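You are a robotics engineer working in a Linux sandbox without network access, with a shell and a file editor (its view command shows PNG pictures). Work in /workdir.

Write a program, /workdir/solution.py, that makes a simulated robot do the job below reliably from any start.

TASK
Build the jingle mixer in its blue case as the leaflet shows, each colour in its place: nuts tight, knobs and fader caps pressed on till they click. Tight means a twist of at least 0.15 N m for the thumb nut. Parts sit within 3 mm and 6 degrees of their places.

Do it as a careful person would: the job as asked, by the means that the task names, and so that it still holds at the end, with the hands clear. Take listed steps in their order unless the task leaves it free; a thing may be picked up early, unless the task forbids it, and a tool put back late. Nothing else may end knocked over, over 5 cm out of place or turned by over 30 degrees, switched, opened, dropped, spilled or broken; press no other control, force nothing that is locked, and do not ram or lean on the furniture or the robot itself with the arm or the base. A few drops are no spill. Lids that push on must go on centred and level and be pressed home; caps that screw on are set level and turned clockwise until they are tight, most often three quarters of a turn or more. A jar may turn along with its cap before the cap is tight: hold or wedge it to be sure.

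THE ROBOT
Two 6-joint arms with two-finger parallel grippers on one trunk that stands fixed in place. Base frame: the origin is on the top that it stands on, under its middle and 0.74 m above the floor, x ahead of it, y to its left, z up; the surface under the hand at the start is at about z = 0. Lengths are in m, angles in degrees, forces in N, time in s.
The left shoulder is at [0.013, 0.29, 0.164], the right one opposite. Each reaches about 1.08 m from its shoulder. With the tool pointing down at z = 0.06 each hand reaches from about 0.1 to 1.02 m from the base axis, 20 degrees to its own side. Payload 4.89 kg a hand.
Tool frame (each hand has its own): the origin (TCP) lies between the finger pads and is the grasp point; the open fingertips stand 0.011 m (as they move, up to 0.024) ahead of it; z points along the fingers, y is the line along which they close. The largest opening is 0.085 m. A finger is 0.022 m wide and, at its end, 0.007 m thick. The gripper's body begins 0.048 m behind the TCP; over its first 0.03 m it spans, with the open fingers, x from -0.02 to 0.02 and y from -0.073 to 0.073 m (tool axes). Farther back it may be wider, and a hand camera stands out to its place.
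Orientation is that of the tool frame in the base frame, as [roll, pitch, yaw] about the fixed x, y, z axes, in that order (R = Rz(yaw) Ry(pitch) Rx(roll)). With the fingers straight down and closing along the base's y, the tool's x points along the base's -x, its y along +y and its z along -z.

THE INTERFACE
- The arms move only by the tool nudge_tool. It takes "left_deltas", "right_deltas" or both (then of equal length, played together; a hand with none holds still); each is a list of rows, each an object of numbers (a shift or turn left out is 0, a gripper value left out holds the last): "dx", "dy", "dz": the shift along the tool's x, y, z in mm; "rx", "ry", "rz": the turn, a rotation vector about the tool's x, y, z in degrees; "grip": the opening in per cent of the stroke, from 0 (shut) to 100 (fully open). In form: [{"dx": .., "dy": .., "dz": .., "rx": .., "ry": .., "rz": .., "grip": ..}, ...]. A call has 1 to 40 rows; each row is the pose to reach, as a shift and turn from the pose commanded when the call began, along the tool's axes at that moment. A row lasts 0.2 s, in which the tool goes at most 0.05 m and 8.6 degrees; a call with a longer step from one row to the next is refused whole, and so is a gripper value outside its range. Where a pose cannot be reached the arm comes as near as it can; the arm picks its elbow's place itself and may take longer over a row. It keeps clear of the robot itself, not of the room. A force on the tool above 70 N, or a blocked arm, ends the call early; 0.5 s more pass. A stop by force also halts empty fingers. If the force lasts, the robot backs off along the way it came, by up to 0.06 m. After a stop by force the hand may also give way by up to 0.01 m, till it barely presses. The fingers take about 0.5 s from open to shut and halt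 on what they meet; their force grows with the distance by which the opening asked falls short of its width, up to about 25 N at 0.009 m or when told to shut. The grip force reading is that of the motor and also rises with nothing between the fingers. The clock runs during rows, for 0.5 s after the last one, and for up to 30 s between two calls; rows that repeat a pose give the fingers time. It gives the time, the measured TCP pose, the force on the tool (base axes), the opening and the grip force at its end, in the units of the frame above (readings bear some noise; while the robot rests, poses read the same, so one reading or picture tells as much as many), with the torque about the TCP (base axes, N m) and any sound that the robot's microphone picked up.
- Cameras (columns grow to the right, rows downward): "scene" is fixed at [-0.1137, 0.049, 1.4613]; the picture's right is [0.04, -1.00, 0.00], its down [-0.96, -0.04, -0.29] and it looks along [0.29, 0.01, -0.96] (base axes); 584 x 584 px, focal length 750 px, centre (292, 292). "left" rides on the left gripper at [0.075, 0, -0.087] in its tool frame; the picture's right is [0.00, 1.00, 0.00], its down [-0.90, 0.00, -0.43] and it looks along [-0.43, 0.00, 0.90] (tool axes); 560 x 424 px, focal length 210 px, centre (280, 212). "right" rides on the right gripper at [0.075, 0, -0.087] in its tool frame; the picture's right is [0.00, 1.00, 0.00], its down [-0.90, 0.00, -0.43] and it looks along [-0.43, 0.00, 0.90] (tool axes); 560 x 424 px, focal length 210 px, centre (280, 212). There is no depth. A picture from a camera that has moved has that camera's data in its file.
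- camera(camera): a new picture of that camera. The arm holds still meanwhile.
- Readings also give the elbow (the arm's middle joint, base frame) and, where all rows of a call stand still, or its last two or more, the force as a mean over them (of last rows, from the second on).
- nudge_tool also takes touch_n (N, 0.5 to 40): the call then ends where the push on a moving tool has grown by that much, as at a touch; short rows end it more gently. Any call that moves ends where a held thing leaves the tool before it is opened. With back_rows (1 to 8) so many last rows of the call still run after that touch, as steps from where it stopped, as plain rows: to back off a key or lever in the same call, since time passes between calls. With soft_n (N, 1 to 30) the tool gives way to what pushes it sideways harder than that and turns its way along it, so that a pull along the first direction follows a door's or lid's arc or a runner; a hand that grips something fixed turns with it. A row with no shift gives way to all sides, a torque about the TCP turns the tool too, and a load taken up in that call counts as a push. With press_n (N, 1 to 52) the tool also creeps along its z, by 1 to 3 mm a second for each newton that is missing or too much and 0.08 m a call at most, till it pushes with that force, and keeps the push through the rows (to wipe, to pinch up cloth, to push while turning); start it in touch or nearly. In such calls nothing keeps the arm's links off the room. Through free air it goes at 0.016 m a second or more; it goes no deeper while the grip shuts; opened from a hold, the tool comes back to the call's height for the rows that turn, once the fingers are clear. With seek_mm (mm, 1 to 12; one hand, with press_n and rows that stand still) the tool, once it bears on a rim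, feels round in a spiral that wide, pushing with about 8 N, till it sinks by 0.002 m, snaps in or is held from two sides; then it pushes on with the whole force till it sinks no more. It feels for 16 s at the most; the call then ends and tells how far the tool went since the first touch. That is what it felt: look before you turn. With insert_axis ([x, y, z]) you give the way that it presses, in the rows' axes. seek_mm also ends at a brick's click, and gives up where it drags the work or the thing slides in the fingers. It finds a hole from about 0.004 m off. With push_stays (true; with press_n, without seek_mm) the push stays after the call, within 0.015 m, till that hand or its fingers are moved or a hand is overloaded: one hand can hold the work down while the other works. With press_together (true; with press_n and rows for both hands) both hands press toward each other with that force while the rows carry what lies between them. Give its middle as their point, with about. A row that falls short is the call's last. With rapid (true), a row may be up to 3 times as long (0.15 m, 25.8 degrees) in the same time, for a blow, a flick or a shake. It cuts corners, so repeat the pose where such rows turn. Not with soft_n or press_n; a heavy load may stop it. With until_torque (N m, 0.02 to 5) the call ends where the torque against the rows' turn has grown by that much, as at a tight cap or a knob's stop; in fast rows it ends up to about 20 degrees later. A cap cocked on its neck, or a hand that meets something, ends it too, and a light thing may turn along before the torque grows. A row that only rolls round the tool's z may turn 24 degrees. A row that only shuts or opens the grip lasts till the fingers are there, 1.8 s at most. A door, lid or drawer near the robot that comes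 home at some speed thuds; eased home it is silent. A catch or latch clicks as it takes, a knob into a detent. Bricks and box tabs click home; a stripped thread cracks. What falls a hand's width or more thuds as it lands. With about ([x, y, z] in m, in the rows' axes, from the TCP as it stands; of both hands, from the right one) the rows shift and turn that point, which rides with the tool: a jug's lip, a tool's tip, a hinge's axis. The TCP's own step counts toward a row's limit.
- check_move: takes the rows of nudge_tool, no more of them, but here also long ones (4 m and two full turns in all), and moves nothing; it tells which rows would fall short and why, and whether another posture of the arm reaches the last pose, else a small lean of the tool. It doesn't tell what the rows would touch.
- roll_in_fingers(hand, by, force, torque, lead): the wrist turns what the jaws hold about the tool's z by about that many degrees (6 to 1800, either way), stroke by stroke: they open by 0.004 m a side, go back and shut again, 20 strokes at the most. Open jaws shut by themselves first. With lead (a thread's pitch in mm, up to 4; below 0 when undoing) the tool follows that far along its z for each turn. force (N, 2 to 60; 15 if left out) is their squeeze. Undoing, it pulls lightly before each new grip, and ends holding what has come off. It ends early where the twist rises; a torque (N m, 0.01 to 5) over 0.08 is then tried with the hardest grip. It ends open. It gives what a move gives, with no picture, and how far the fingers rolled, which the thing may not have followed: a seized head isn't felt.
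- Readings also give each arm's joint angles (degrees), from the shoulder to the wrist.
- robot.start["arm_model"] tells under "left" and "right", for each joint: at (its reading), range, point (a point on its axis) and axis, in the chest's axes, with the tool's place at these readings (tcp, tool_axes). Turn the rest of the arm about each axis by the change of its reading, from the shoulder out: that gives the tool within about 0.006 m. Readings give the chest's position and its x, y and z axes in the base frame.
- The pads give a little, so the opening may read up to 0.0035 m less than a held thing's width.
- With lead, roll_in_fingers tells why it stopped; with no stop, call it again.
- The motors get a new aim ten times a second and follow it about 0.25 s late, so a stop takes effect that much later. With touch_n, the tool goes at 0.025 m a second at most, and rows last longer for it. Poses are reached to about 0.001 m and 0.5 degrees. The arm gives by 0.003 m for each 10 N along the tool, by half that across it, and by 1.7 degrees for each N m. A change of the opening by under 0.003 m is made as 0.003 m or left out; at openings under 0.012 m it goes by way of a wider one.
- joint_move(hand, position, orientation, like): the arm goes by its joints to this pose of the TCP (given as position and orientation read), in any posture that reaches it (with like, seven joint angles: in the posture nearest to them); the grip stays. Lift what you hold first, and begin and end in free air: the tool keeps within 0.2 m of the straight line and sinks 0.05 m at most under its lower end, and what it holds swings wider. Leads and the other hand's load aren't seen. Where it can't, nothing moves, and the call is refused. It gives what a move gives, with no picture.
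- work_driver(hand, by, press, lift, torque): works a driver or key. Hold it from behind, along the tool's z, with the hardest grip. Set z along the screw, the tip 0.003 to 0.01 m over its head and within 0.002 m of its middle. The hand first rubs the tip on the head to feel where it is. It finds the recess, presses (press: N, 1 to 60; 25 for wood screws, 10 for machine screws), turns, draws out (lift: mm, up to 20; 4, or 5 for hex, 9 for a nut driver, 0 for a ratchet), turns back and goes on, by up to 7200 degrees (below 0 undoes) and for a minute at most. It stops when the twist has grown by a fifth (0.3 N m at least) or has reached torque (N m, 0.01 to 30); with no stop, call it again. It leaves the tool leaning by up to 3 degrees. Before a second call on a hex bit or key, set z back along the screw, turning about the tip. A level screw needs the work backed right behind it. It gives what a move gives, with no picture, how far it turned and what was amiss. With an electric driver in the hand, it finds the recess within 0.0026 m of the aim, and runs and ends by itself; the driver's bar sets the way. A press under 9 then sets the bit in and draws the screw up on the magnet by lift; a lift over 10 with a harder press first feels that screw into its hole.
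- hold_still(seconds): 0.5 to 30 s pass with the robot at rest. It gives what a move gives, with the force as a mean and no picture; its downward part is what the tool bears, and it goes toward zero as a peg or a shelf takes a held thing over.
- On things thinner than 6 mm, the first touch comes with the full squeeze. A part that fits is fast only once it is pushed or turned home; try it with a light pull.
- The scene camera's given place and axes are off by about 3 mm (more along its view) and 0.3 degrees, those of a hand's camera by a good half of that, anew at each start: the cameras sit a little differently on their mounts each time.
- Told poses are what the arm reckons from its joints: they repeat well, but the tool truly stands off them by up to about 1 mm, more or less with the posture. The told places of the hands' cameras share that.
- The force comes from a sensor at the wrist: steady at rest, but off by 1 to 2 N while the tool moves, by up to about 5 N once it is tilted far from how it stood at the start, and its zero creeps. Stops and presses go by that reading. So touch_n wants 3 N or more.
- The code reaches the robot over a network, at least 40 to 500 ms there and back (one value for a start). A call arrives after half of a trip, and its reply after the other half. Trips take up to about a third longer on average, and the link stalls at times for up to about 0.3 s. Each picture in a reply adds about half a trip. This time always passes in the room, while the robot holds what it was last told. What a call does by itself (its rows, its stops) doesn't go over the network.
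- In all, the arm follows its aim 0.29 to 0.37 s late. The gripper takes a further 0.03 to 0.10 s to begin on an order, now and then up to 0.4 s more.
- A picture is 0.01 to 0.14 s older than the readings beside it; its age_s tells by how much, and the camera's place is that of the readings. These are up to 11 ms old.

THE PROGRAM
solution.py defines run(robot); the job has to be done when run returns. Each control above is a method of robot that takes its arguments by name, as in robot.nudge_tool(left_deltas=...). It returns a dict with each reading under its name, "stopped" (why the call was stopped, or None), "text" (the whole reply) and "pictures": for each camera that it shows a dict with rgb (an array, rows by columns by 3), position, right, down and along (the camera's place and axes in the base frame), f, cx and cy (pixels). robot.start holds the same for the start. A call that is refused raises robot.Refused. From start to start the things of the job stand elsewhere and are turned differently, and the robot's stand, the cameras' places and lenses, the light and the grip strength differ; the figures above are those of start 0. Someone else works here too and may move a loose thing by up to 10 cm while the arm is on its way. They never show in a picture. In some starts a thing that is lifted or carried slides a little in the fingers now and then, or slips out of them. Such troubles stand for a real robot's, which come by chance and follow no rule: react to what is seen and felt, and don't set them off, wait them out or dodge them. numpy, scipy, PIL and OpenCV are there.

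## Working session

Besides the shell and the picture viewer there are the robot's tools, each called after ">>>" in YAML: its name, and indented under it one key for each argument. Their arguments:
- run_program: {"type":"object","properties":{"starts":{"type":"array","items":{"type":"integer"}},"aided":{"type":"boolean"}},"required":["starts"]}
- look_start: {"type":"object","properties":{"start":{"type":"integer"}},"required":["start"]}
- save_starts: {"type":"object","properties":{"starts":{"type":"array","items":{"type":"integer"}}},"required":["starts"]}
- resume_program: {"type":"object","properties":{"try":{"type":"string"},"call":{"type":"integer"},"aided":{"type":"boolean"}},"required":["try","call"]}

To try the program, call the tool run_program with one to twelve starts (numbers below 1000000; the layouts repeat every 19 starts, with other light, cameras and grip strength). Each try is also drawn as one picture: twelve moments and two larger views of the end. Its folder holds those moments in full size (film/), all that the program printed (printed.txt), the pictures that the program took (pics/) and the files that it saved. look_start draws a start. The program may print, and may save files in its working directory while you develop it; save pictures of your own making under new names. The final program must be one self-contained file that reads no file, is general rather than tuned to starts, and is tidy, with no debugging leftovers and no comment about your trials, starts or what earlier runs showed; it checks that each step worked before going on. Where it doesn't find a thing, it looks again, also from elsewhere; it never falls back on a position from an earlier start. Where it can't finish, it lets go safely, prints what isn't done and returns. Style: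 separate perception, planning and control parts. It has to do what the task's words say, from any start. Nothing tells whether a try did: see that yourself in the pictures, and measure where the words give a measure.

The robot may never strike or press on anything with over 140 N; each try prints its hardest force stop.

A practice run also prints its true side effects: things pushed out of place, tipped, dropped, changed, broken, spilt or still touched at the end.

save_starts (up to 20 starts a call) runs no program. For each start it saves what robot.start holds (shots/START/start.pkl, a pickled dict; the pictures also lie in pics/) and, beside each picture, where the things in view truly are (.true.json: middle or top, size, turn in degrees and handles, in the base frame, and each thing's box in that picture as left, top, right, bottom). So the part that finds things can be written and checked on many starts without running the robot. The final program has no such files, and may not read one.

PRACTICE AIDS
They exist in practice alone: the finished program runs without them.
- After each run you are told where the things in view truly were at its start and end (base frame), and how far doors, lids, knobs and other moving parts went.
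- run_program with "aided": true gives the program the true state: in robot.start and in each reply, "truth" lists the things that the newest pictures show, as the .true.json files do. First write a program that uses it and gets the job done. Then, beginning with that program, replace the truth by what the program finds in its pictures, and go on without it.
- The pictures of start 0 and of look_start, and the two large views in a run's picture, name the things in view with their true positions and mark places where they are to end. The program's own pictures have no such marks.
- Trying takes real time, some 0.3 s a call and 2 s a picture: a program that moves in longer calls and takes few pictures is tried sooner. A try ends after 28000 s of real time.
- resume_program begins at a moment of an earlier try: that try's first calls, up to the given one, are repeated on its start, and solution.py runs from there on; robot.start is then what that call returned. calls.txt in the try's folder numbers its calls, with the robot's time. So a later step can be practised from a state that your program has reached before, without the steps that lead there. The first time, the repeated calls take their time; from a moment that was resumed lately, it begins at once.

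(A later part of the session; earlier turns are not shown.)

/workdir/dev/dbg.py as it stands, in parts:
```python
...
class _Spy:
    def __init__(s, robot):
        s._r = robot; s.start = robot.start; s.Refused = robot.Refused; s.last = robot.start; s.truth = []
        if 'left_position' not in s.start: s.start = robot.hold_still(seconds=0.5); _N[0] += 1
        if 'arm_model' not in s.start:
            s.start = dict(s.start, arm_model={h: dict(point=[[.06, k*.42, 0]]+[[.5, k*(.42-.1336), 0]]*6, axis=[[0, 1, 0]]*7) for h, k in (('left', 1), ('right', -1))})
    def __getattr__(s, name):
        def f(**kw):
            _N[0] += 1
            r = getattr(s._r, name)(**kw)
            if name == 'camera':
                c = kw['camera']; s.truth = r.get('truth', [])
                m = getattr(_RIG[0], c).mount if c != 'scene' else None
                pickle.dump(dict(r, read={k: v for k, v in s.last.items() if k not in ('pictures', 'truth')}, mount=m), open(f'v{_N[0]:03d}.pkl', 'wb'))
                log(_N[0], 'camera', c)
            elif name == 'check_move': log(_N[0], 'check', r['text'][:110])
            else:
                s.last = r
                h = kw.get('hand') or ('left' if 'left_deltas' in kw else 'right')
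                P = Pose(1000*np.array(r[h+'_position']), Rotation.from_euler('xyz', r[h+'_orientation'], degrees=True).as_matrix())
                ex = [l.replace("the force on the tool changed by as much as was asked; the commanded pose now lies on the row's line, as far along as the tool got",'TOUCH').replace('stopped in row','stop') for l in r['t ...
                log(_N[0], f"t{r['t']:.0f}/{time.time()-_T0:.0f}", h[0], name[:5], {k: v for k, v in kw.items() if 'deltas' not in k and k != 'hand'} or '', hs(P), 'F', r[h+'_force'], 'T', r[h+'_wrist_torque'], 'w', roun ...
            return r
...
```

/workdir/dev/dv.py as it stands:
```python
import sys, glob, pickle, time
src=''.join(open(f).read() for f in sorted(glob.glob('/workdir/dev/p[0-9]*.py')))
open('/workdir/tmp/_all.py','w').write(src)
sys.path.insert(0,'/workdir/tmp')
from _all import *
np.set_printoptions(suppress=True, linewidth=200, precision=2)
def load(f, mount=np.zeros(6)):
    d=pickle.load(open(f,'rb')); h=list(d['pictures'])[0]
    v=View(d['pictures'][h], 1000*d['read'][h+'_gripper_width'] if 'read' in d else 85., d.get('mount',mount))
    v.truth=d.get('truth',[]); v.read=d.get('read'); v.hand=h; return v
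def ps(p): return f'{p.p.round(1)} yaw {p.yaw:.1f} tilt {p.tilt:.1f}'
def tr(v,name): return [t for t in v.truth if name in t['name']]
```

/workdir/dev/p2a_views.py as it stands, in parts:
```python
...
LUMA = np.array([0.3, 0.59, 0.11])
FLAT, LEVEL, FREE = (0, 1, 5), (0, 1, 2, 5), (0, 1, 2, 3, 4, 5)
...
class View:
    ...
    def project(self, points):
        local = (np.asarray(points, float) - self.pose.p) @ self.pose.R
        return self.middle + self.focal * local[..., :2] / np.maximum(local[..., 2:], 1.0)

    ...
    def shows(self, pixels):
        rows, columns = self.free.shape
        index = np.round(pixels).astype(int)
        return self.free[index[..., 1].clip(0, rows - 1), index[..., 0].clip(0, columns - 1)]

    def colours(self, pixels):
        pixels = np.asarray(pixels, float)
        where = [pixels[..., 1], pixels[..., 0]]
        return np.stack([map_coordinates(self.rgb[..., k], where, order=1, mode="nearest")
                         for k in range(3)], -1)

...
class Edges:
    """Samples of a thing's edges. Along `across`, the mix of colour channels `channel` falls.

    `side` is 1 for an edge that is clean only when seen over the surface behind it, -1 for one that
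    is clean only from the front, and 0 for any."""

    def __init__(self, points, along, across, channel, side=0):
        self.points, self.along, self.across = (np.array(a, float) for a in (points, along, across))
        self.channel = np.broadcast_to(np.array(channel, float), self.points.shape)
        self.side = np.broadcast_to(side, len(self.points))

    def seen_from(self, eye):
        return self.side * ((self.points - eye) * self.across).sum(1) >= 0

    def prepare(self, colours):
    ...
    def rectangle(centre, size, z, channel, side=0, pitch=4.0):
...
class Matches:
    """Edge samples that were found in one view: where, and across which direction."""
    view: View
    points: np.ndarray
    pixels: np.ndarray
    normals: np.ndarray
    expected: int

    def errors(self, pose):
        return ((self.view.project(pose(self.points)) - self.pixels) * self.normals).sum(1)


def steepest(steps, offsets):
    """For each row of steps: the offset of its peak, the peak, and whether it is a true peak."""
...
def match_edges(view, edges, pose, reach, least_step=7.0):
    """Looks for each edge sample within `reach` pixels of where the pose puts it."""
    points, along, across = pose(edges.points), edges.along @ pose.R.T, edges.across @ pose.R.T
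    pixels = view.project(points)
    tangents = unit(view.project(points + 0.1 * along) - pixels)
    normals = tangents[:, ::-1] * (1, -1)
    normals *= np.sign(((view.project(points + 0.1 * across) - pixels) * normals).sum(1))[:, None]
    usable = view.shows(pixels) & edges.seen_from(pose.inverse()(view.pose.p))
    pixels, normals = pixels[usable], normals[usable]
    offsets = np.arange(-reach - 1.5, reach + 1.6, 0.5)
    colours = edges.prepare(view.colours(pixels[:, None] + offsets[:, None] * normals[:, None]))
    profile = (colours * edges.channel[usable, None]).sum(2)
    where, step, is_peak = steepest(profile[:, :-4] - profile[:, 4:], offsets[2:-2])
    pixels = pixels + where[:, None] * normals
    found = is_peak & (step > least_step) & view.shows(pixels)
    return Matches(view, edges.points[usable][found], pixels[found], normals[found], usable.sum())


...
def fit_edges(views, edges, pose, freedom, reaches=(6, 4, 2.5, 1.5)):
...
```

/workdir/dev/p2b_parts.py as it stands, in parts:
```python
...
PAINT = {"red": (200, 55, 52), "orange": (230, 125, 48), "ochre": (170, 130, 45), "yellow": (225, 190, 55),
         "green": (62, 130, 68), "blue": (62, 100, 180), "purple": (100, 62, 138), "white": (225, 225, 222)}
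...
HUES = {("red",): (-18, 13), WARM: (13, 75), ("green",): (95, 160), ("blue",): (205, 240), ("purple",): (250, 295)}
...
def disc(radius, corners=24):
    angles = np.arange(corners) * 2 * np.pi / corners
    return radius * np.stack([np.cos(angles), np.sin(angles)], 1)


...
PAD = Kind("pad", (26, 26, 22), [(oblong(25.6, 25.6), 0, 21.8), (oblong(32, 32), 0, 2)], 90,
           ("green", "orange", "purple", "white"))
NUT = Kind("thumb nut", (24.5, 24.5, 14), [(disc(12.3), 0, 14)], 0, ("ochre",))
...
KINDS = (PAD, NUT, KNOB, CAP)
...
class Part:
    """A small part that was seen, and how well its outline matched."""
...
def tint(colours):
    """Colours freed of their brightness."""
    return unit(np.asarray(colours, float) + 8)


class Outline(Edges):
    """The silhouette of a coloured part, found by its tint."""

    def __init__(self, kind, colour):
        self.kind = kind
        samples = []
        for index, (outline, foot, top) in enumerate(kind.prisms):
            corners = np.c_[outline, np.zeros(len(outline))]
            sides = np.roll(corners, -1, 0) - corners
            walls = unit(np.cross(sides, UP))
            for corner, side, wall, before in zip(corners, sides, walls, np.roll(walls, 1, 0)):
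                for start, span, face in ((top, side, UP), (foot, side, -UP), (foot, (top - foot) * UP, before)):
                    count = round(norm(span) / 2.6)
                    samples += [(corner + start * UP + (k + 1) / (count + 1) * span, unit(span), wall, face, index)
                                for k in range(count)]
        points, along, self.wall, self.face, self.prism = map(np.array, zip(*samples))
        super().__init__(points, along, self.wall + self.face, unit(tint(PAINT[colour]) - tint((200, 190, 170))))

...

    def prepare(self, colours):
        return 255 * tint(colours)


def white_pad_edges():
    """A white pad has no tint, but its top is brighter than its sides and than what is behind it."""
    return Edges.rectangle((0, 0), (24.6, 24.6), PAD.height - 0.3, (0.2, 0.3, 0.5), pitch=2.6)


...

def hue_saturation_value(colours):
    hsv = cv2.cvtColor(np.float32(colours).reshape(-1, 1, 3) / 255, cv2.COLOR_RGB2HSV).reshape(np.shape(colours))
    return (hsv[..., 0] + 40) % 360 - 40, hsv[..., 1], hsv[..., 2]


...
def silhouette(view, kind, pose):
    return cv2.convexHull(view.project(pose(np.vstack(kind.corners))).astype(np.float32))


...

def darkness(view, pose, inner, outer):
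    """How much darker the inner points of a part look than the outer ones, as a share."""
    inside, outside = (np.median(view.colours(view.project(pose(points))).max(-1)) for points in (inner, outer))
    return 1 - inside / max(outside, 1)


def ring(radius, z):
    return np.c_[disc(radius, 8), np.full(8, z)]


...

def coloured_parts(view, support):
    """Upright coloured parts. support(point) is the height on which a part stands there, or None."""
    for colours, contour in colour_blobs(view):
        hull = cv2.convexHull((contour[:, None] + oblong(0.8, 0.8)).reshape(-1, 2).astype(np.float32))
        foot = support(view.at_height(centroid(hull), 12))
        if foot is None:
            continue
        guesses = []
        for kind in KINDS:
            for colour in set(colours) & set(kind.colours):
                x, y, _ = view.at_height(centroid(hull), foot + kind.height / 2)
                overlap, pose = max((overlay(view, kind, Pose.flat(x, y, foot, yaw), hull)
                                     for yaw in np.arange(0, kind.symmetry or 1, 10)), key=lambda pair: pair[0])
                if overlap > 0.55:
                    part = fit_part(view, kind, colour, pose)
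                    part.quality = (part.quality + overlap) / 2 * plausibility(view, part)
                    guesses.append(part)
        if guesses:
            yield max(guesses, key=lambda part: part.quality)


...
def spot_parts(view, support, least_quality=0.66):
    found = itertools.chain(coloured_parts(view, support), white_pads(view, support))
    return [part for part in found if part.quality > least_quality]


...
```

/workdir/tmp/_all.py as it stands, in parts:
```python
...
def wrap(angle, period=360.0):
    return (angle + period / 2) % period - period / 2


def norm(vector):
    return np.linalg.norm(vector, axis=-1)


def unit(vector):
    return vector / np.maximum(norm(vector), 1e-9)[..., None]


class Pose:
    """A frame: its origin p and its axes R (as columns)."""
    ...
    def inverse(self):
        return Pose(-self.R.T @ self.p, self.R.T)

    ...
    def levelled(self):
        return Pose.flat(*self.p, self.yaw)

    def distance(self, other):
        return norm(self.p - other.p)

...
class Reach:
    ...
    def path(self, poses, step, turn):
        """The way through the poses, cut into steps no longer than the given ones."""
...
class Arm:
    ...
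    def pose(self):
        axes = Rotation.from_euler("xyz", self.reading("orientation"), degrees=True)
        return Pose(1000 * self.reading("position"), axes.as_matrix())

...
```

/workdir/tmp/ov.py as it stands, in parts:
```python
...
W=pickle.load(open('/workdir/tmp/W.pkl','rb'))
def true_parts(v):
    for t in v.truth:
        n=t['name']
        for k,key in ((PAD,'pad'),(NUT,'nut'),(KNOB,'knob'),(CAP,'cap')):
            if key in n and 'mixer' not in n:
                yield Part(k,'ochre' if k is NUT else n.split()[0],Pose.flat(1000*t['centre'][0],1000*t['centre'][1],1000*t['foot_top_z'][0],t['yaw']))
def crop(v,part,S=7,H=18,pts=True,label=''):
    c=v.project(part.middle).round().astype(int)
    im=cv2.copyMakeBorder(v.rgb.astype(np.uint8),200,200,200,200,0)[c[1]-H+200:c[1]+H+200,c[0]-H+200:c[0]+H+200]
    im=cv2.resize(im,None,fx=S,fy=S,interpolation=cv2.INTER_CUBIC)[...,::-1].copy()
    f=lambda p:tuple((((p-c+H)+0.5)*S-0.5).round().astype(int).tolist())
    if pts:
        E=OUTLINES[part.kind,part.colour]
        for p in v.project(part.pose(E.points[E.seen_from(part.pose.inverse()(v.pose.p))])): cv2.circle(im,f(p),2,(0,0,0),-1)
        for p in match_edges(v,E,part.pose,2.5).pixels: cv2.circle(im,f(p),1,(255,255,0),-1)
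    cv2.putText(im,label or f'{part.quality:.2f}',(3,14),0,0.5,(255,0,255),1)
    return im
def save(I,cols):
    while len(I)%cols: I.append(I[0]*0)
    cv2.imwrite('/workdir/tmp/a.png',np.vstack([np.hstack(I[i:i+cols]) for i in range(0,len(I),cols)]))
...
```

View /workdir/tmp/a.png

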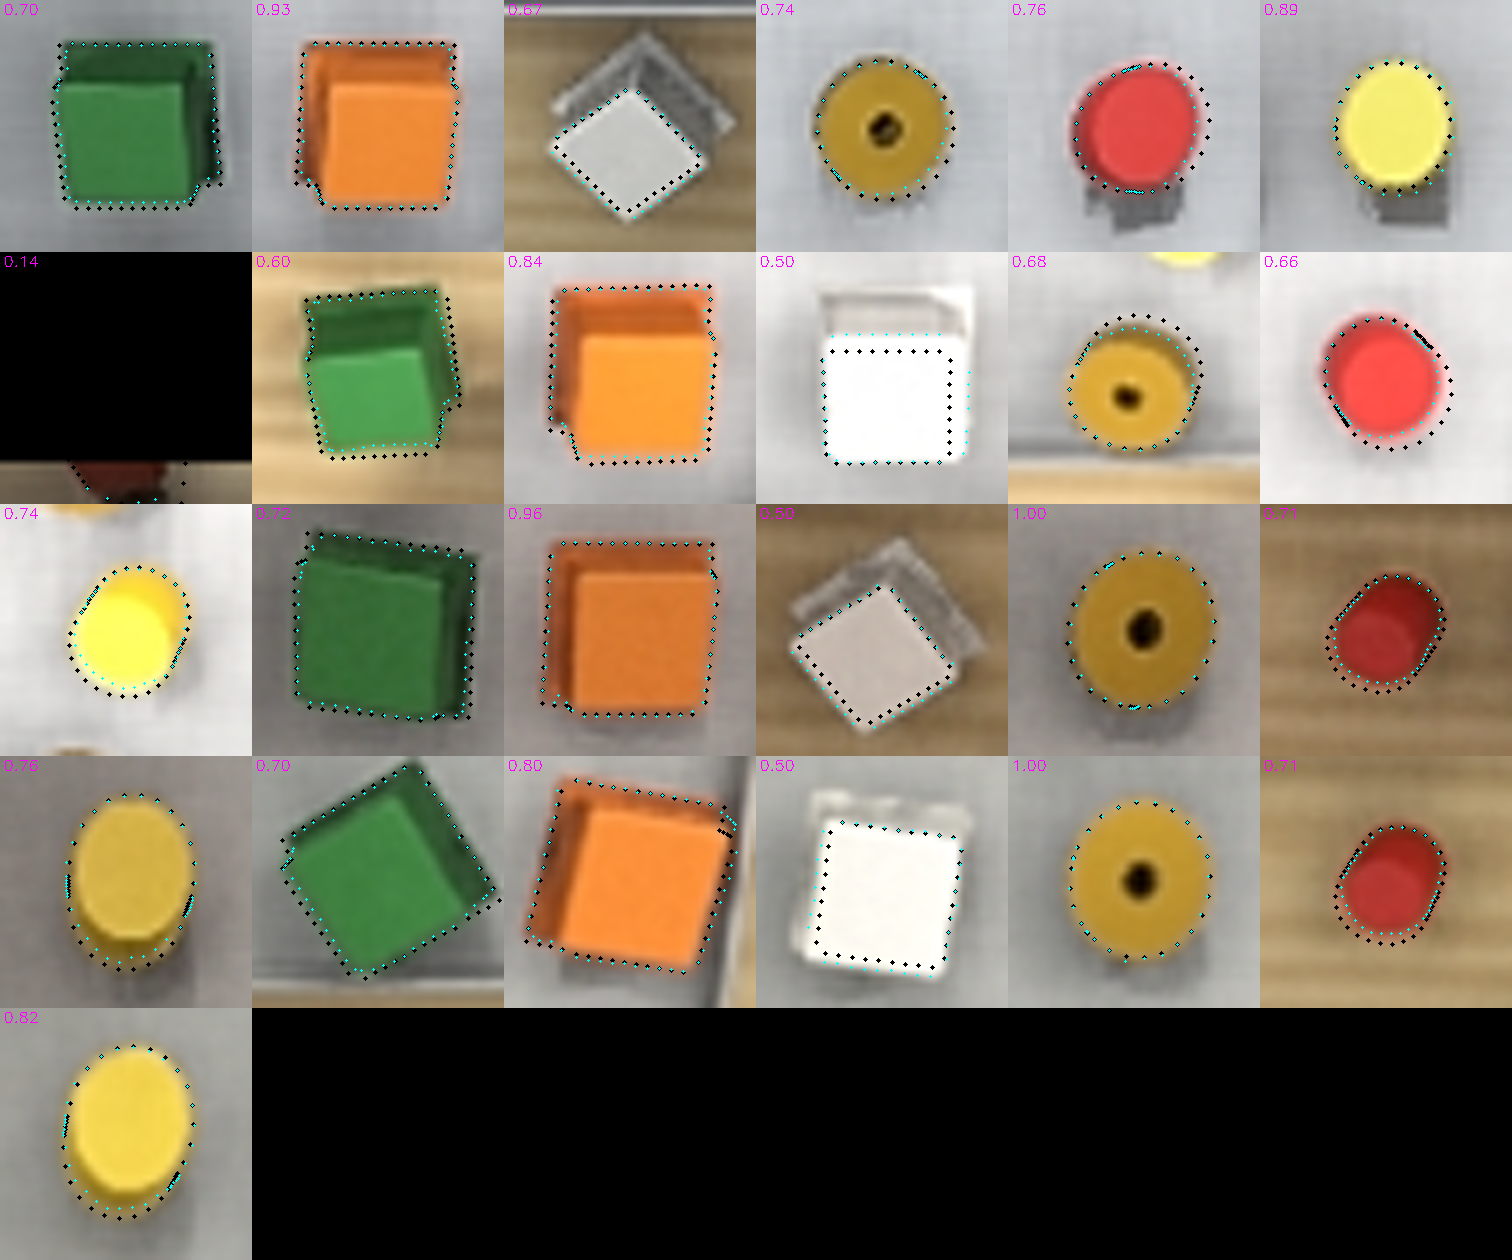

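```bash
cd /workdir; python3 - <<'E'
import sys; sys.path.insert(0,'dev')
from dv import *
I=[]
for f in sorted(glob.glob('runs/0[12]*/v*.pkl')):
    d=pickle.load(open(f,'rb')); h=list(d['pictures'])[0]
    if h=='scene': continue
    w=1000*d['read'][h+'_gripper_width']; ff=d['read'][h+'_finger_force']
    if h=='right' and ff>7:
        print(f,round(w,1),ff,np.round(1000*np.array(d['read'][h+'_position'])),d['mount'] is not None and d['mount'].round(1))
        im=d['pictures'][h]['rgb'][140:320,180:380,::-1]; im=cv2.resize(im,None,fx=1.6,fy=1.6,interpolation=cv2.INTER_CUBIC); cv2.putText(im,f[5:8]+f[-8:-4],(3,14),0,.5,(255,0,255),1); I.append(im)
while len(I)%5: I.append(I[0]*0)
cv2.imwrite('tmp/a.png',np.vstack([np.hstack(I[i:i+5]) for i in range(0,len(I),5)]))
E
```

```text
runs/012_start0/v059.pkl 26.0 24.5 [265.  70.  52.] [ 1.5 -7.2 16.2  0.1  0.1  0. ]
runs/012_start0/v069.pkl 26.0 24.6 [266.  27.  51.] [ 1.5 -7.2 16.2  0.1  0.1  0. ]
runs/012_start0/v079.pkl 26.0 25.2 [224.  69.  51.] [ 1.5 -7.2 16.2  0.1  0.1  0. ]
runs/012_start0/v089.pkl 26.4 24.1 [224.  27.  51.] [ 1.5 -7.2 16.2  0.1  0.1  0. ]
runs/018_start0/v009.pkl 24.8 24.6 [312. -80.  30.] [ 1.6  0.4 -0.1  0.   0.1 -0.1]
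runs/018_start0/v011.pkl 24.8 24.6 [216. 188. 100.] [ 1.6  0.4 -0.1  0.   0.1 -0.1]
runs/018_start0/v013.pkl 24.8 25.2 [216. 189.  99.] [ 1.6  0.4 -0.1  0.   0.1 -0.1]
runs/018_start0/v015.pkl 24.8 24.7 [218. 190.  63.] [ 1.6  0.4 -0.1  0.   0.1 -0.1]
runs/018_start0/v017.pkl 24.8 24.9 [218. 190.  63.] [ 1.6  0.4 -0.1  0.   0.1 -0.1]
runs/018_start0/v019.pkl 24.8 24.5 [218. 190.  63.] [ 1.6  0.4 -0.1  0.   0.1 -0.1]
runs/019_start0/v009.pkl 24.8 24.8 [311. -79.  30.] [ 1.6  0.4 -0.1  0.   0.1 -0.1]
runs/019_start0/v011.pkl 24.8 25.1 [238. 127. 100.] [ 1.6  0.4 -0.1  0.   0.1 -0.1]
runs/019_start0/v014.pkl 24.8 24.8 [221. 176.  81.] [ 1.6  0.4 -0.1  0.   0.1 -0.1]
runs/019_start0/v016.pkl 24.8 24.6 [223. 177.  68.] [ 1.6  0.4 -0.1  0.   0.1 -0.1]
runs/019_start0/v018.pkl 0.0 20.1 [220. 179.  75.] [ 1.6  0.4 -0.1  0.   0.1 -0.1]
runs/019_start0/v020.pkl 0.0 19.4 [220. 179.  75.] [ 1.6  0.4 -0.1  0.   0.1 -0.1]
runs/020_start0/v009.pkl 24.8 24.8 [311. -80.  30.] [ 1.6  0.4 -0.1  0.   0.1 -0.1]
runs/020_start0/v011.pkl 24.8 25.0 [203. 227.  77.] [ 1.6  0.4 -0.1  0.   0.1 -0.1]
runs/020_start0/v013.pkl 24.8 25.0 [203. 227.  69.] [ 1.6  0.4 -0.1  0.   0.1 -0.1]
runs/020_start0/v015.pkl 24.8 25.1 [203. 226.  69.] [ 1.6  0.4 -0.1  0.   0.1 -0.1]
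runs/021_start0/v005.pkl 24.8 24.8 [201. 226.  62.] [ 1.6  0.4 -0.1  0.   0.1 -0.1]
runs/021_start0/v013.pkl 24.8 25.0 [ 321. -142.   35.] [ 1.6  0.4 -0.1  0.   0.1 -0.1]
runs/021_start0/v016.pkl 24.8 24.7 [210. -10.  77.] [ 1.6  0.4 -0.1  0.   0.1 -0.1]
runs/021_start0/v018.pkl 0.0 20.2 [210. -10.  75.] [ 1.6  0.4 -0.1  0.   0.1 -0.1]
runs/021_start0/v020.pkl 0.0 20.9 [210. -10.  75.] [ 1.6  0.4 -0.1  0.   0.1 -0.1]
runs/021_start0/v027.pkl 19.6 24.9 [ 265. -101.   32.] [ 1.6  0.4 -0.1  0.   0.1 -0.1]
runs/021_start0/v029.pkl 19.6 24.6 [319. 190.  84.] [ 1.6  0.4 -0.1  0.   0.1 -0.1]
runs/021_start0/v031.pkl 19.6 24.8 [319. 190.  67.] [ 1.6  0.4 -0.1  0.   0.1 -0.1]
runs/021_start0/v033.pkl 19.6 24.7 [320. 190.  61.] [ 1.6  0.4 -0.1  0.   0.1 -0.1]
runs/021_start0/v041.pkl 14.0 24.9 [104. -43.  24.] [ 1.6  0.4 -0.1  0.   0.1 -0.1]
runs/021_start0/v043.pkl 14.0 24.8 [218. 150.  78.] [ 1.6  0.4 -0.1  0.   0.1 -0.1]
runs/021_start0/v045.pkl 14.0 24.7 [218. 150.  72.] [ 1.6  0.4 -0.1  0.   0.1 -0.1]
runs/021_start0/v047.pkl 14.0 24.7 [217. 150.  62.] [ 1.6  0.4 -0.1  0.   0.1 -0.1]
runs/022_start0/v011.pkl 24.0 7.3 [202. 227.  62.] [ 1.6  0.4 -0.1  0.   0.1 -0.1]
runs/022_start0/v019.pkl 24.4 24.5 [202. 226.  62.] [ 1.6  0.4 -0.1  0.   0.1 -0.1]
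runs/023_start0/v007.pkl 24.8 24.6 [201. 227.  61.] [0. 0. 0. 0. 0. 0.]
runs/024_start0/v002.pkl 24.0 24.9 [202. 226.  62.] [0. 0. 0. 0. 0. 0.]
runs/024_start0/v004.pkl 24.0 24.4 [202. 226.  62.] [0. 0. 0. 0. 0. 0.]
runs/024_start0/v007.pkl 24.0 24.8 [202. 226.  61.] [0. 0. 0. 0. 0. 0.]
runs/024_start0/v010.pkl 24.4 24.5 [202. 226.  61.] [0. 0. 0. 0. 0. 0.]
runs/024_start0/v013.pkl 24.4 24.4 [201. 226.  61.] [0. 0. 0. 0. 0. 0.]
```

View /workdir/tmp/a.png

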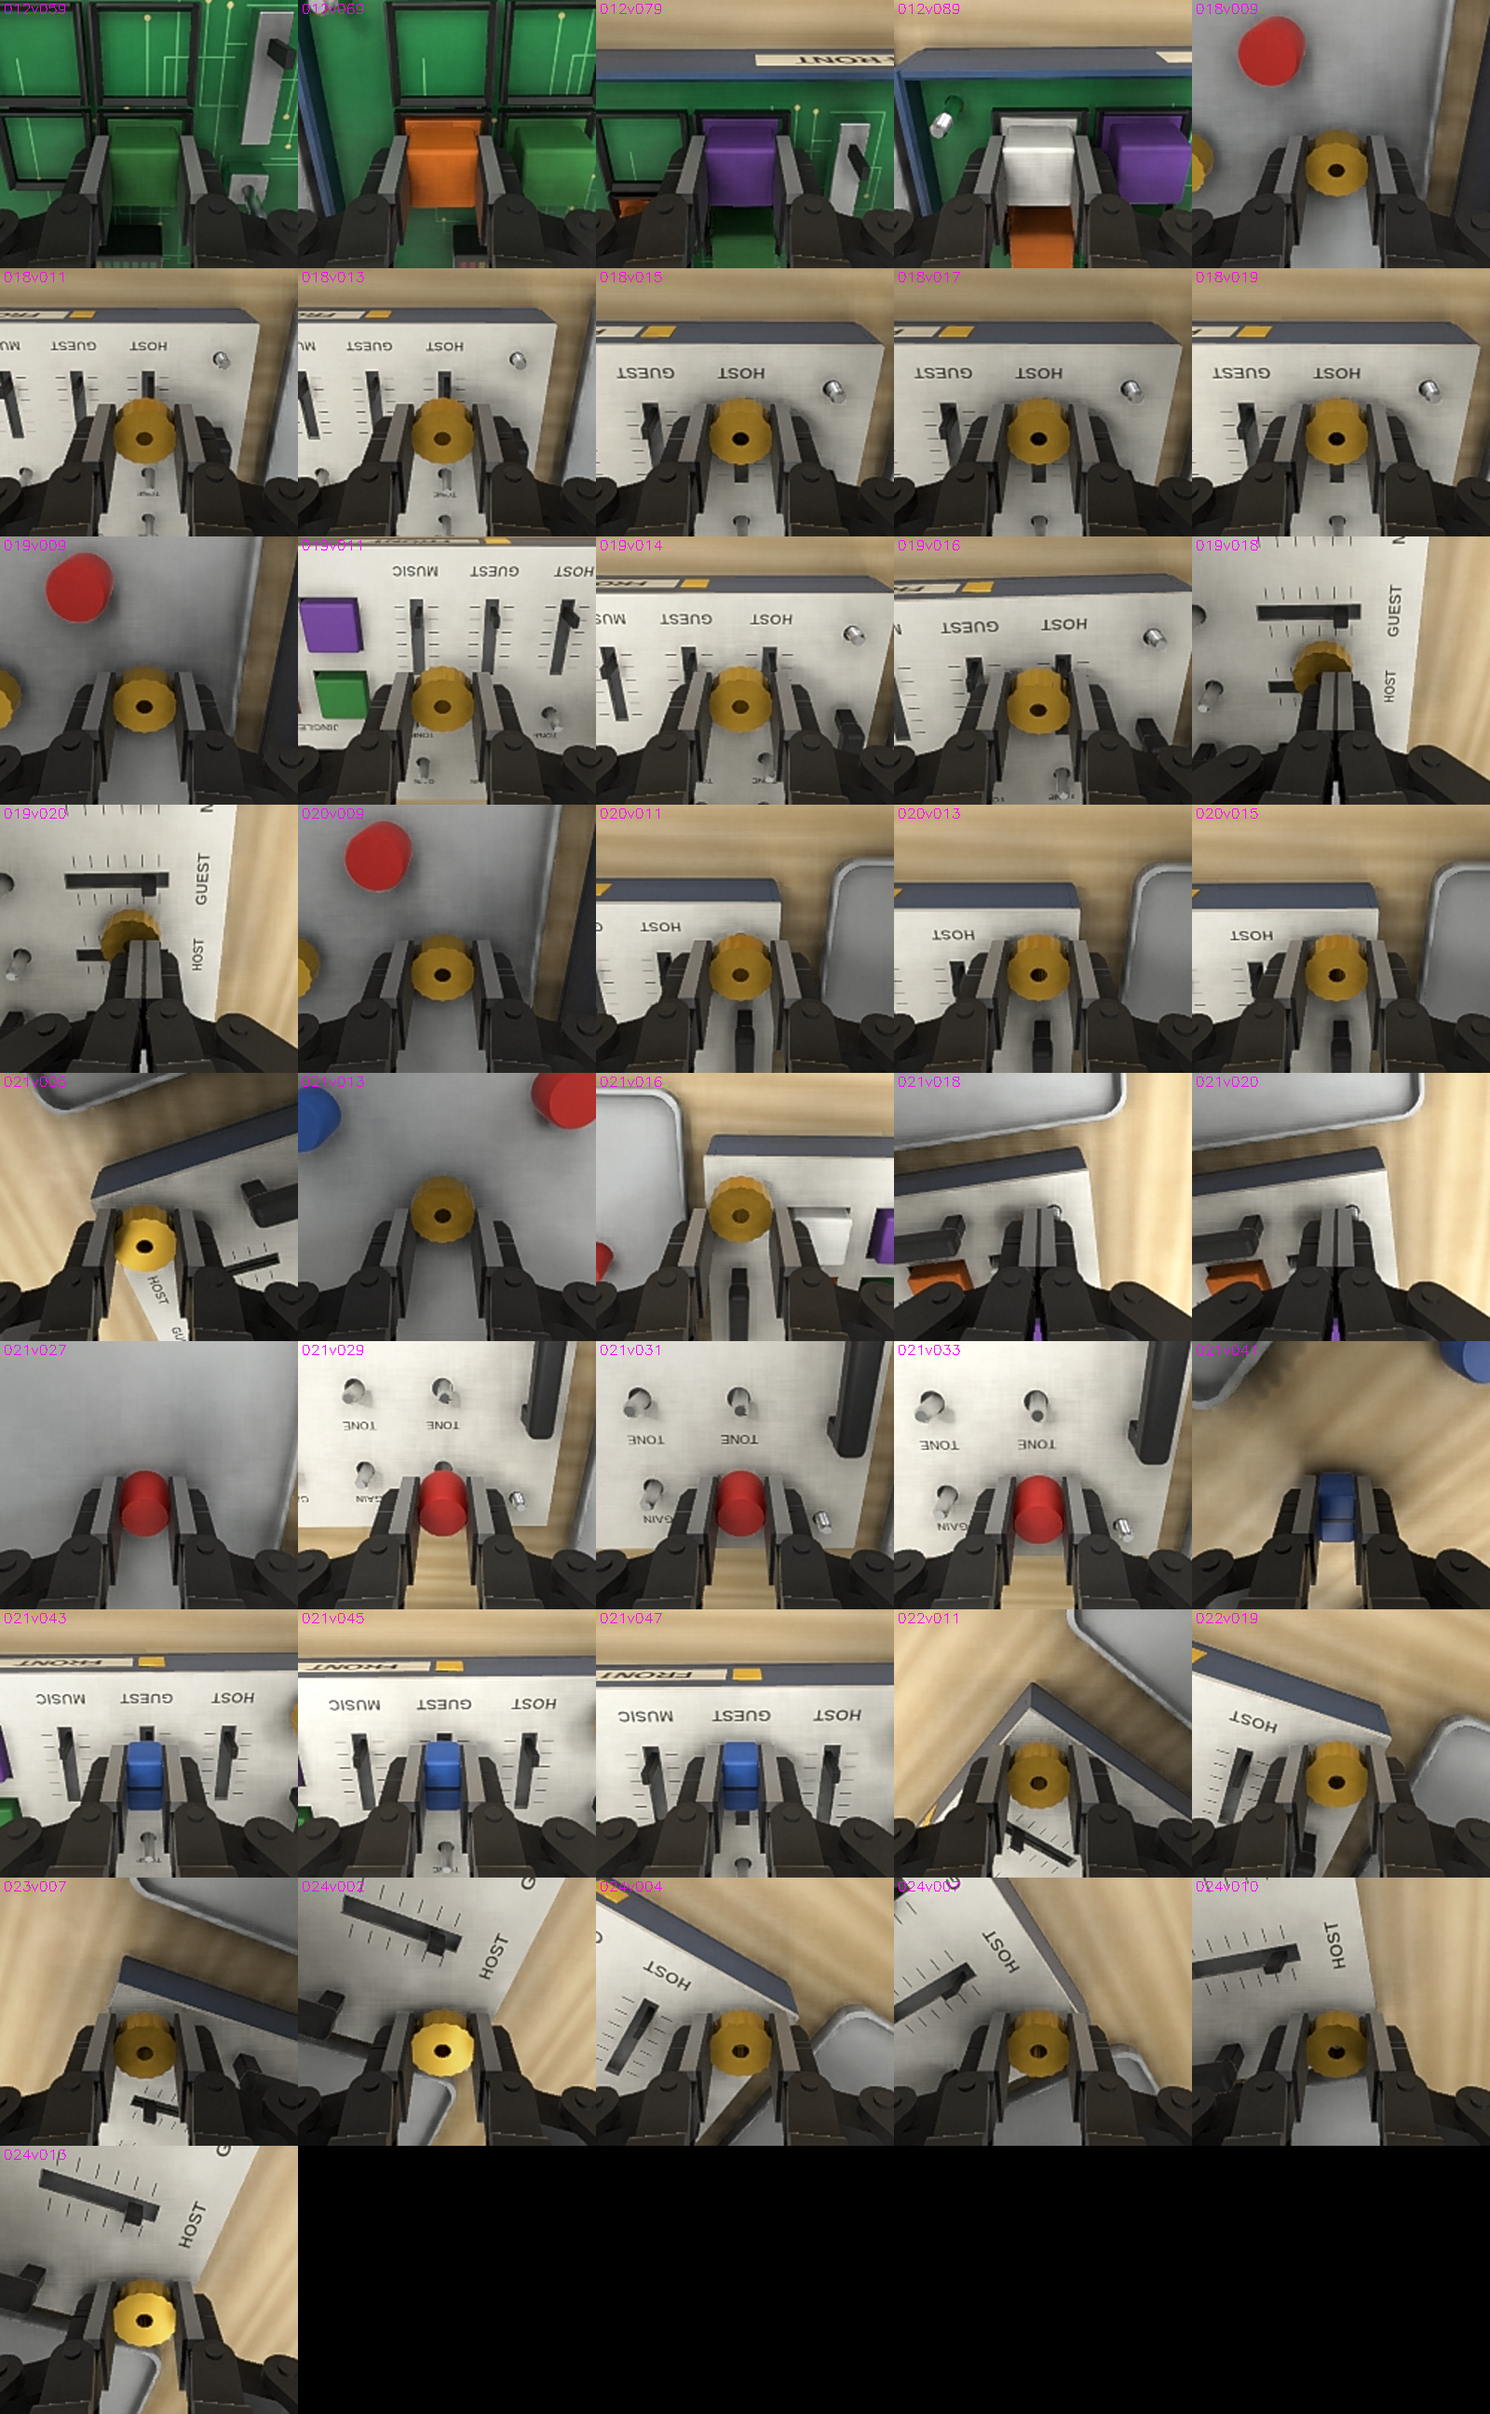

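```bash
cd /workdir; for r in 021 022 023 024; do echo == $r; grep -v camera runs/${r}_start0/log.txt | sed 's/nudge//; s/lean \[[^]]*\]//' | cut -c1-330 | head -24; done; cat tmp/e8.py | head -60
```

```text
== 021
1 t410 r roll_ {'by': 1800, 'lead': 1.0, 'torque': 0.25} [201.1 225.8  62.4] yaw -80.6  F [0.4, 0.6, -0.3] T [-0.05, 0.05, 0.01] w 37.6 0.1 ['fingers rolled: 980.0', 'strokes: 6']
   true thumb nut [0.201, 0.226, 0.045] 9.0 0 [0.038, 0.052]
   true thumb nut [0.311, -0.144, 0.011] -90.0 0 [0.004, 0.018]
   true thumb nut [0.434, -0.179, 0.007] -92.0 0 [0.0, 0.014]
   true thumb nut [0.311, -0.272, 0.011] -90.0 0 [0.004, 0.018]
92.96711349487305
3 t411 r   [201.  225.7  62.5] yaw -80.6  F [-0.1, 0.4, 0.4] T [-0.07, 0.09, 0.01] w 24.8 24.3 
4 t418 r  {'until_torque': 0.2} [200.9 225.8  62.4] yaw -109.2  F [-5.3, 3.3, -0.4] T [0.01, 0.06, 0.03] w 24.8 24.8 
   true thumb nut [0.201, 0.226, 0.045] -19.0 0 [0.038, 0.052]
   true thumb nut [0.311, -0.144, 0.011] -90.0 0 [0.004, 0.018]
   true thumb nut [0.434, -0.179, 0.007] -92.0 0 [0.0, 0.014]
   true thumb nut [0.311, -0.272, 0.011] -90.0 0 [0.004, 0.018]
6 t420 r   [200.8 225.8  62.3] yaw -109.2  F [0.3, 0.5, -0.4] T [-0.06, 0.04, 0.0] w 37.6 0.0 
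7 t421 r   [202.9 224.2 109.9] yaw -109.2  F [0.4, 0.6, -0.6] T [-0.07, 0.05, -0.01] w 37.6 0.0 
8 t425 r   [304.4 110.9 129.4] yaw 1.1  F [-0.3, 0.9, -0.4] T [-0.12, -0.03, 0.01] w 44.8 0.2 
[269.3 108.6  37. ] yaw -89.59 tilt 0.00
10 t427 r   [ 321.4 -142.4   98.5] yaw 1.1  F [0.0, 0.8, -0.5] T [-0.11, 0.01, 0.0] w 44.8 0.1 
11 t430 r  {'touch_n': 5} [ 320.8 -142.2   34.7] yaw 1.1  F [0.6, 0.9, -0.1] T [-0.11, 0.09, 0.02] w 44.8 0.1 
12 t432 r   [ 320.9 -142.3   34.8] yaw 1.1  F [0.0, 0.3, 0.5] T [-0.02, 0.04, 0.02] w 24.8 25.0 
14 t434 r   [210.   -9.6  82.2] yaw 1.1  F [0.4, 0.7, -0.6] T [-0.08, 0.04, 0.02] w 24.8 24.6 
15 t437 r  {'touch_n': 4} [210.2  -9.9  76.9] yaw 1.1  F [0.5, 0.4, -0.3] T [-0.02, 0.05, 0.02] w 24.8 24.7 ['stop 8 (right hand): TOUCH']
   true thumb nut [0.201, 0.226, 0.045] -19.0 0 [0.038, 0.052]
   true thumb nut [0.2, -0.01, 0.053] -90.0 1 [0.046, 0.06]
   true thumb nut [0.434, -0.179, 0.007] -92.0 0 [0.0, 0.014]
== 022
[ 65.9  31.3   0.   92.8 124.7  90.   66.1]
1 t351/4 r   [201.8 226.2  66.7] yaw -145.2  F [-0.4, 1.1, 0.2] T [-0.12, 0.04, 0.03] w 24.8 8.5 
2 t355/12 r  {'until_torque': 0.1} [201.7 226.3  65.2] yaw -95.6  F [-3.1, 1.2, -0.2] T [-0.09, 0.04, 0.04] w 24.8 8.6 
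3 t360/16 r   [202.2 226.5  65.5] yaw -145.4  F [0.6, 0.7, -0.1] T [-0.11, 0.03, 0.01] w 24.0 6.7 
4 t363/24 r  {'until_torque': 0.1} [201.9 226.6  64.4] yaw -95.5  F [-3.4, 0.4, -0.4] T [0.0, -0.01, 0.02] w 24.0 6.1 
5 t368/30 r   [202.4 226.6  64.4] yaw -145.5  F [0.1, 0.3, -0.2] T [-0.09, 0.04, 0.02] w 24.8 8.9 
6 t372/44 r  {'until_torque': 0.1} [201.8 226.7  63.3] yaw -95.4  F [-2.9, 1.4, -2.4] T [-0.01, 0.0, -0.02] w 24.8 7.8 
7 t378/53 r   [202.3 226.6  66. ] yaw -145.2  F [-0.7, -0.6, 4.4] T [-0.04, 0.03, 0.03] w 24.8 8.3 
8 t381/64 r  {'until_torque': 0.1} [201.7 226.3  64. ] yaw -95.1  F [-2.9, 0.8, -0.1] T [-0.04, 0.09, 0.04] w 24.8 7.6 
9 t386/71 r   [202.2 226.3  62.8] yaw -145.1  F [-0.3, 0.7, -0.1] T [0.01, 0.03, 0.01] w 24.4 7.4 
10 t389/83 r  {'until_torque': 0.1} [201.7 226.6  61.7] yaw -51.8  F [-1.5, 0.6, -0.2] T [-0.02, 0.02, -0.06] w 24.0 7.3 ['stop 12 (right hand): the torque grew by the amount asked; the commanded pose is now the measured one']
   true thumb nut [0.202, 0.226, 0.044] -156.0 0 [0.037, 0.051]
   true thumb nut [0.434, -0.179, 0.007] -92.0 0 [0.0, 0.014]
   true mixer case [0.269, 0.11, 0.023] -90.0 0 [0.0, 0.046]
12 t392/88 r   [201.9 226.3  61.8] yaw 38.6  F [-0.1, 0.0, 0.6] T [-0.13, 0.02, 0.06] w 24.0 25.3 
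13 t394/91 r   [201.9 226.3  61.8] yaw 35.4  F [-0.3, 0.6, 0.3] T [-0.07, 0.01, 0.12] w 24.0 25.1 
14 t395/94 r   [201.9 226.3  61.8] yaw 32.6  F [0.5, -0.2, 0.3] T [-0.02, 0.03, 0.11] w 24.0 24.5 
15 t397/97 r   [201.8 226.3  61.8] yaw 29.4  F [-0.2, -1.1, 1.0] T [0.02, -0.16, 0.1] w 24.0 24.8 
16 t399/100 r   [201.8 226.3  61.8] yaw 26.7  F [0.0, -0.3, 0.4] T [0.0, -0.06, 0.17] w 24.0 25.0 
17 t400/103 r   [201.9 226.3  61.7] yaw 23.7  F [0.7, 1.6, -0.6] T [-0.2, -0.03, 0.14] w 24.0 24.6 
18 t402/106 r   [202.  226.3  61.7] yaw 20.5  F [0.3, 0.1, 0.1] T [-0.13, 0.03, 0.18] w 24.4 24.5 
   true thumb nut [0.202, 0.226, 0.044] -172.0 0 [0.037, 0.051]
   true thumb nut [0.434, -0.179, 0.007] -92.0 0 [0.0, 0.014]
   true mixer case [0.269, 0.11, 0.023] -90.0 0 [0.0, 0.046]
== 023
1 t404/102 r   [201.4 226.   61.3] yaw 5.7  F [-0.6, 1.5, -0.2] T [-0.15, 0.03, 0.06] w 24.8 24.7 
2 t406/106 r   [201.4 226.1  61.3] yaw -9.6  F [-0.9, -0.2, 0.1] T [-0.05, 0.07, 0.09] w 24.8 25.0 
3 t408/110 r   [202.  225.9  61.4] yaw -24.1  F [-0.5, -0.2, 0.8] T [-0.24, 0.12, 0.19] w 24.4 24.8 
4 t410/114 r   [202.  225.9  61.3] yaw -39.7  F [1.1, -1.7, -4.0] T [-0.1, 0.12, 0.03] w 24.8 24.8 
5 t412/117 r   [201.4 226.6  61.6] yaw -54.2  F [0.0, 1.6, -4.6] T [-0.02, 0.01, 0.21] w 24.4 24.8 
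6 t414/120 r   [201.3 227.   61.4] yaw -69.5  F [1.6, 2.8, -5.6] T [-0.11, 0.12, 0.1] w 24.8 24.6 
   true thumb nut [0.202, 0.226, 0.044] 173.0 0 [0.037, 0.051]
   true thumb nut [0.434, -0.179, 0.007] -92.0 0 [0.0, 0.014]
   true mixer case [0.269, 0.11, 0.023] -90.0 0 [0.0, 0.046]
8 t416/124 r   [201.5 227.1  60.2] yaw -69.5  F [0.6, 0.2, 0.2] T [-0.05, 0.09, 0.01] w 33.5 0.2 
9 t417/125 r   [201.4 226.2 112.5] yaw -69.5  F [-0.2, 0.7, -0.6] T [-0.08, -0.03, -0.01] w 33.5 0.1 
the robot refused a move: row 1 steps farther than a row can; nothing moved
the robot refused a move: row 1 steps farther than a row can; nothing moved
the robot refused a move: row 1 steps farther than a row can; nothing moved
13 t423/128 r hold_ {'seconds': 5} [201.5 226.  112. ] yaw -69.5  F [0.3, 0.7, -0.6] T [-0.07, 0.03, 0.0] w 33.5 0.0 
== 024
1 t404/6 r   [201.7 226.4  61.8] yaw 110.4  F [0.3, 1.1, 0.0] T [-0.1, 0.22, -0.03] w 24.0 24.9 
   true thumb nut [0.202, 0.226, 0.044] -85.0 0 [0.037, 0.051]
   true thumb nut [0.434, -0.179, 0.007] -92.0 0 [0.0, 0.014]
3 t408/18 r  {'until_torque': 0.15} [201.8 226.3  61.5] yaw 32.5  F [0.0, -0.1, 0.5] T [0.03, 0.04, -0.16] w 24.0 24.4 ['stop 14 (right hand): the torque grew by the amount asked; the commanded pose is now the measured one']
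   true thumb nut [0.202, 0.226, 0.044] -162.0 0 [0.037, 0.051]
   true thumb nut [0.434, -0.179, 0.007] -92.0 0 [0.0, 0.014]
5 t410/22 r   [201.6 226.3  61.6] yaw 77.9  F [-1.4, 0.9, 0.4] T [-0.1, -0.04, 0.03] w 24.8 24.7 
6 t412/26 r  {'until_torque': 0.2} [201.6 226.3  61.3] yaw 59.0  F [-0.3, 0.0, 0.9] T [-0.1, -0.09, -0.19] w 24.0 24.8 ['stop 4 (right hand): the torque grew by the amount asked; the commanded pose is now the measured one']
   true thumb nut [0.202, 0.226, 0.044] -166.0 0 [0.037, 0.051]
   true thumb nut [0.434, -0.179, 0.007] -92.0 0 [0.0, 0.014]
8 t415/30 r   [201.4 226.3  61.1] yaw 104.3  F [-1.0, 0.1, -0.1] T [-0.01, 0.11, 0.07] w 24.8 24.4 
9 t417/34 r  {'until_torque': 0.25} [201.5 226.1  61.1] yaw 79.4  F [0.2, 0.9, -0.2] T [-0.08, 0.06, -0.13] w 24.4 24.5 ['stop 5 (right hand): the torque grew by the amount asked; the commanded pose is now the measured one']
   true thumb nut [0.202, 0.226, 0.044] -173.0 0 [0.037, 0.051]
   true thumb nut [0.434, -0.179, 0.007] -92.0 0 [0.0, 0.014]
11 t419/38 r   [201.3 225.8  61.1] yaw 125.0  F [0.3, 0.5, -0.4] T [-0.07, 0.09, 0.01] w 24.8 25.1 
12 t421/41 r  {'until_torque': 0.3} [201.3 225.8  61.1] yaw 108.2  F [0.3, 0.8, -0.2] T [-0.09, 0.07, -0.1] w 24.4 24.4 ['stop 4 (right hand): the torque grew by the amount asked; the commanded pose is now the measured one']
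   true thumb nut [0.201, 0.226, 0.044] -173.0 0 [0.037, 0.051]
   true thumb nut [0.434, -0.179, 0.007] -92.0 0 [0.0, 0.014]
14 t424/45 r   [201.3 225.9  61.1] yaw 153.6  F [-0.4, 1.4, -0.3] T [0.07, -0.03, 0.04] w 24.8 25.3 
15 t442/73 r roll_ {'by': 120, 'lead': 1.0, 'torque': 0.3, 'force': 40} [200.3 226.2  60.9] yaw 56.9  F [0.6, 0.5, -0.4] T [-0.06, 0.08, 0.01] w 37.2 0.1 ['fingers rolled: 120.0', 'strokes: 3']
   true thumb nut [0.201, 0.226, 0.044] 161.0 0 [0.037, 0.051]
   true thumb nut [0.434, -0.179, 0.007] -92.0 0 [0.0, 0.014]
   true mixer case [0.269, 0.109, 0.023] -90.0 0 [0.0, 0.046]
def run(robot):
    rig=Rig(robot); a,b=rig.left,rig.right
    def nud(rows,**k): return rig.call('nudge_tool',right_deltas=rows,**k)
    def roll(by,step,dz=0):
        n=math.ceil(abs(by)/step); return [dict(rz=by*i/n,dz=dz*i/n) for i in range(1,n+1)]
    nud(roll(-90,23.9)+[dict(rz=-90)]); b.look(); truth('nut')
    for T in (0.15,0.2,0.25,0.3):
        r=nud(roll(120,6),until_torque=T); b.look(); truth('nut')
        nud([dict(grip=33/.85)]+roll(-45,23.9)+[dict(rz=-45,grip=0)])
    rig.call('roll_in_fingers',hand='right',by=120,lead=1.0,torque=0.3,force=40); b.look(); truth('nut','case')
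```

```bash
cd /workdir; python3 - <<'E'
import re
s=open('dev/p2a_views.py').read()
s=s.replace('''    is clean only from the front, and 0 for any."""

    def __init__''','''    is clean only from the front, and 0 for any. Blur makes a small bright or dark shape look larger or
    smaller all round; `swell` is how many pixels of that are put up with."""
    swell = 0.0

    def __init__''')
s=s.replace('''    def prepare(self, colours):
        return colours
''','''    def profiles(self, colours, samples):
        return (colours * self.channel[samples, None]).sum(2)
''')
s=s.replace('''    expected: int

    def errors(self, pose):
        return ((self.view.project(pose(self.points)) - self.pixels) * self.normals).sum(1)
''','''    expected: int
    swell: float

    def errors(self, pose):
        errors = ((self.view.project(pose(self.points)) - self.pixels) * self.normals).sum(1)
        return errors - np.clip(errors.clip(-1.5, 1.5).sum() / (len(errors) + 2), -self.swell, self.swell)
''')
s=s.replace('''    colours = edges.prepare(view.colours(pixels[:, None] + offsets[:, None] * normals[:, None]))
    profile = (colours * edges.channel[usable, None]).sum(2)
''','''    profile = edges.profiles(view.colours(pixels[:, None] + offsets[:, None] * normals[:, None]), usable)
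''')
s=s.replace("normals[found], usable.sum())","normals[found], usable.sum(), edges.swell)")
open('dev/p2a_views.py','w').write(s)

s=open('dev/p2b_parts.py').read()
s=s.replace('''    """The silhouette of a coloured part, found by its tint."""

    def __init__(self, kind, colour):''','''    """The silhouette of a part: where its own tint ends."""
    swell = 0.8

    def __init__(self, kind):''')
s=s.replace("self.wall + self.face, unit(tint(PAINT[colour]) - tint((200, 190, 170))))","self.wall + self.face, LUMA)")
s=s.replace('''    def prepare(self, colours):
        return 255 * tint(colours)
''','''    def profiles(self, colours, samples):
        tints = tint(colours)
        return -255 * norm(tints - (np.median(tints[:, 0], 0) if len(tints) else 0))
''')
a=s.index('def white_pad_edges'); b=s.index('def hue_sat')
s=s[:a]+'''def white_top_edges():
    """A white pad has the tray's tint, but its top is brighter than its sides and than what is behind it."""
    edges = Edges.rectangle((0, 0), (25.5, 25.5), PAD.height - 0.3, (0.2, 0.3, 0.5), pitch=2.6)
    edges.swell = 1.2
    return edges


OUTLINES = {kind: Outline(kind) for kind in KINDS}
WHITE_TOP = white_top_edges()


'''+s[b:]
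a=s.index('def darkness'); b=s.index('def coloured_parts')
s=s[:a]+'''def ring(radius, z, count=8):
    return np.c_[disc(radius, count), np.full(count, z)]


def has_hole(view, part):
    """Whether the middle of the part's top is darker than all that lies round it."""
    inner, outer = (view.colours(view.project(part.pose(ring(radius, part.kind.height, 24)))).max(-1)
                    for radius in (1.2, 6.5))
    return np.median(inner) < 0.85 * outer.min()


def has_colour(view, part):
    top = view.colours(view.project(part.pose(ring(5, part.kind.height))))
    hue, saturation, value = hue_saturation_value(np.median(top, 0))
    if part.colour == "white":
        return saturation < 0.22 and value > 0.45
    low, high = next(span for colours, span in HUES.items() if part.colour in colours)
    return low <= hue < high and saturation > 0.33


def fit_part(view, kind, colour, pose, freedom=FLAT, reaches=(3, 2, 1.5)):
    freedom = tuple(axis for axis in freedom if axis != 5 or kind.symmetry)
    models = [OUTLINES[kind]] + [WHITE_TOP] * (colour == "white")
    fit = max((fit_edges([view], edges, pose, freedom, reaches) for edges in models), key=lambda fit: fit.share)
    part = Part(kind, colour, fit.pose, fit.share * min(fit.count / 14, 1))
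    if not has_colour(view, part) or has_hole(view, part) != (kind is NUT):
        part.quality *= 0.6
    return part


'''+s[b:]
open('dev/p2b_parts.py','w').write(s)
E
sed -i 's/E=OUTLINES\[part.kind,part.colour\]/E=WHITE_TOP if part.colour=="white" else OUTLINES[part.kind]/' tmp/ov.py
cat > tmp/t7.py <<'E'
from ov import *
import collections
Q=collections.defaultdict(list); I=[]; t0=time.time(); n=0
for s in range(1,20):
    w=W[s]; tray=Pose(*w['tray']).inverse(); case=Pose(*w['case']).inverse(); leaf=Pose(*w['leaf']).levelled().inverse()
    def support(p):
        if (abs(case(p)[:2])<(140,90)).all() or (abs(leaf(p)[0])<215 and leaf(p)[1]>0) or not(-130<p[0]<620 and -520<p[1]<150): return None
        return 4. if (abs(tray(p)[:2])<(135,125)).all() else 0.
    V=[load(f'survey/{s}/R{i}.pkl',w['mount']) for i in (1,2,3,4)]
    T=[]
    for v in V: T+=[p for p in true_parts(v) if all(p.pose.distance(q.pose)>3 for q in T)]
    if len(T)!=17: print(s,len(T))
    for i,v in enumerate(V):
        F=spot_parts(v,support,0.5); n+=1
        for p in F:
            t=min(T,key=lambda t:t.pose.distance(p.pose))
            if (t.pose.distance(p.pose)>8 or (t.kind,t.colour)!=(p.kind,p.colour)) and p.quality>0.7 and p.pose.distance(v.pose)<400: I.append(crop(v,p,4,label=f'F{s}.{i+1} {p.kind.name[-3:]}{p.colour[:2]} {p.quality:.2f}'))
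        for t in T:
            if not v.shows(silhouette(v,t.kind,t.pose)).all() or t.pose.distance(v.pose)>380: continue
            m=[p for p in F if t.pose.distance(p.pose)<8 and (t.kind,t.colour)==(p.kind,p.colour)]
            if m: p=m[0]; Q[t.kind.name,t.colour].append((p.quality,p.pose.distance(t.pose),abs(wrap(p.pose.yaw-t.pose.yaw,t.kind.symmetry or 1e-3))))
            if not m or m[0].quality<0.7: q=fit_part(v,t.kind,t.colour,t.pose); I.append(crop(v,q,4,label=f'M{s}.{i+1} {t.kind.name[-3:]} {m[0].quality if m else 0:.2f}'))
print((time.time()-t0)/n,len(I))
for k,a in Q.items(): a=np.array(a); print(k,len(a),np.percentile(a[:,0],[0,5,50]),np.percentile(a[:,1],[50,90,100]),np.percentile(a[:,2],[50,90,100]))
save(I[:70],10)
E
cd /workdir; PYTHONPATH=tmp python3 tmp/t7.py
```

```text
Traceback (most recent call last):
  File "/workdir/tmp/t7.py", line 1, in <module>
    from ov import *
  File "/workdir/tmp/ov.py", line 2, in <module>
    from dv import *
  File "/workdir/dev/dv.py", line 5, in <module>
    from _all import *
  File "/workdir/tmp/_all.py", line 11, in <module>
    import cv2
ModuleNotFoundError: No module named 'cv2'
```

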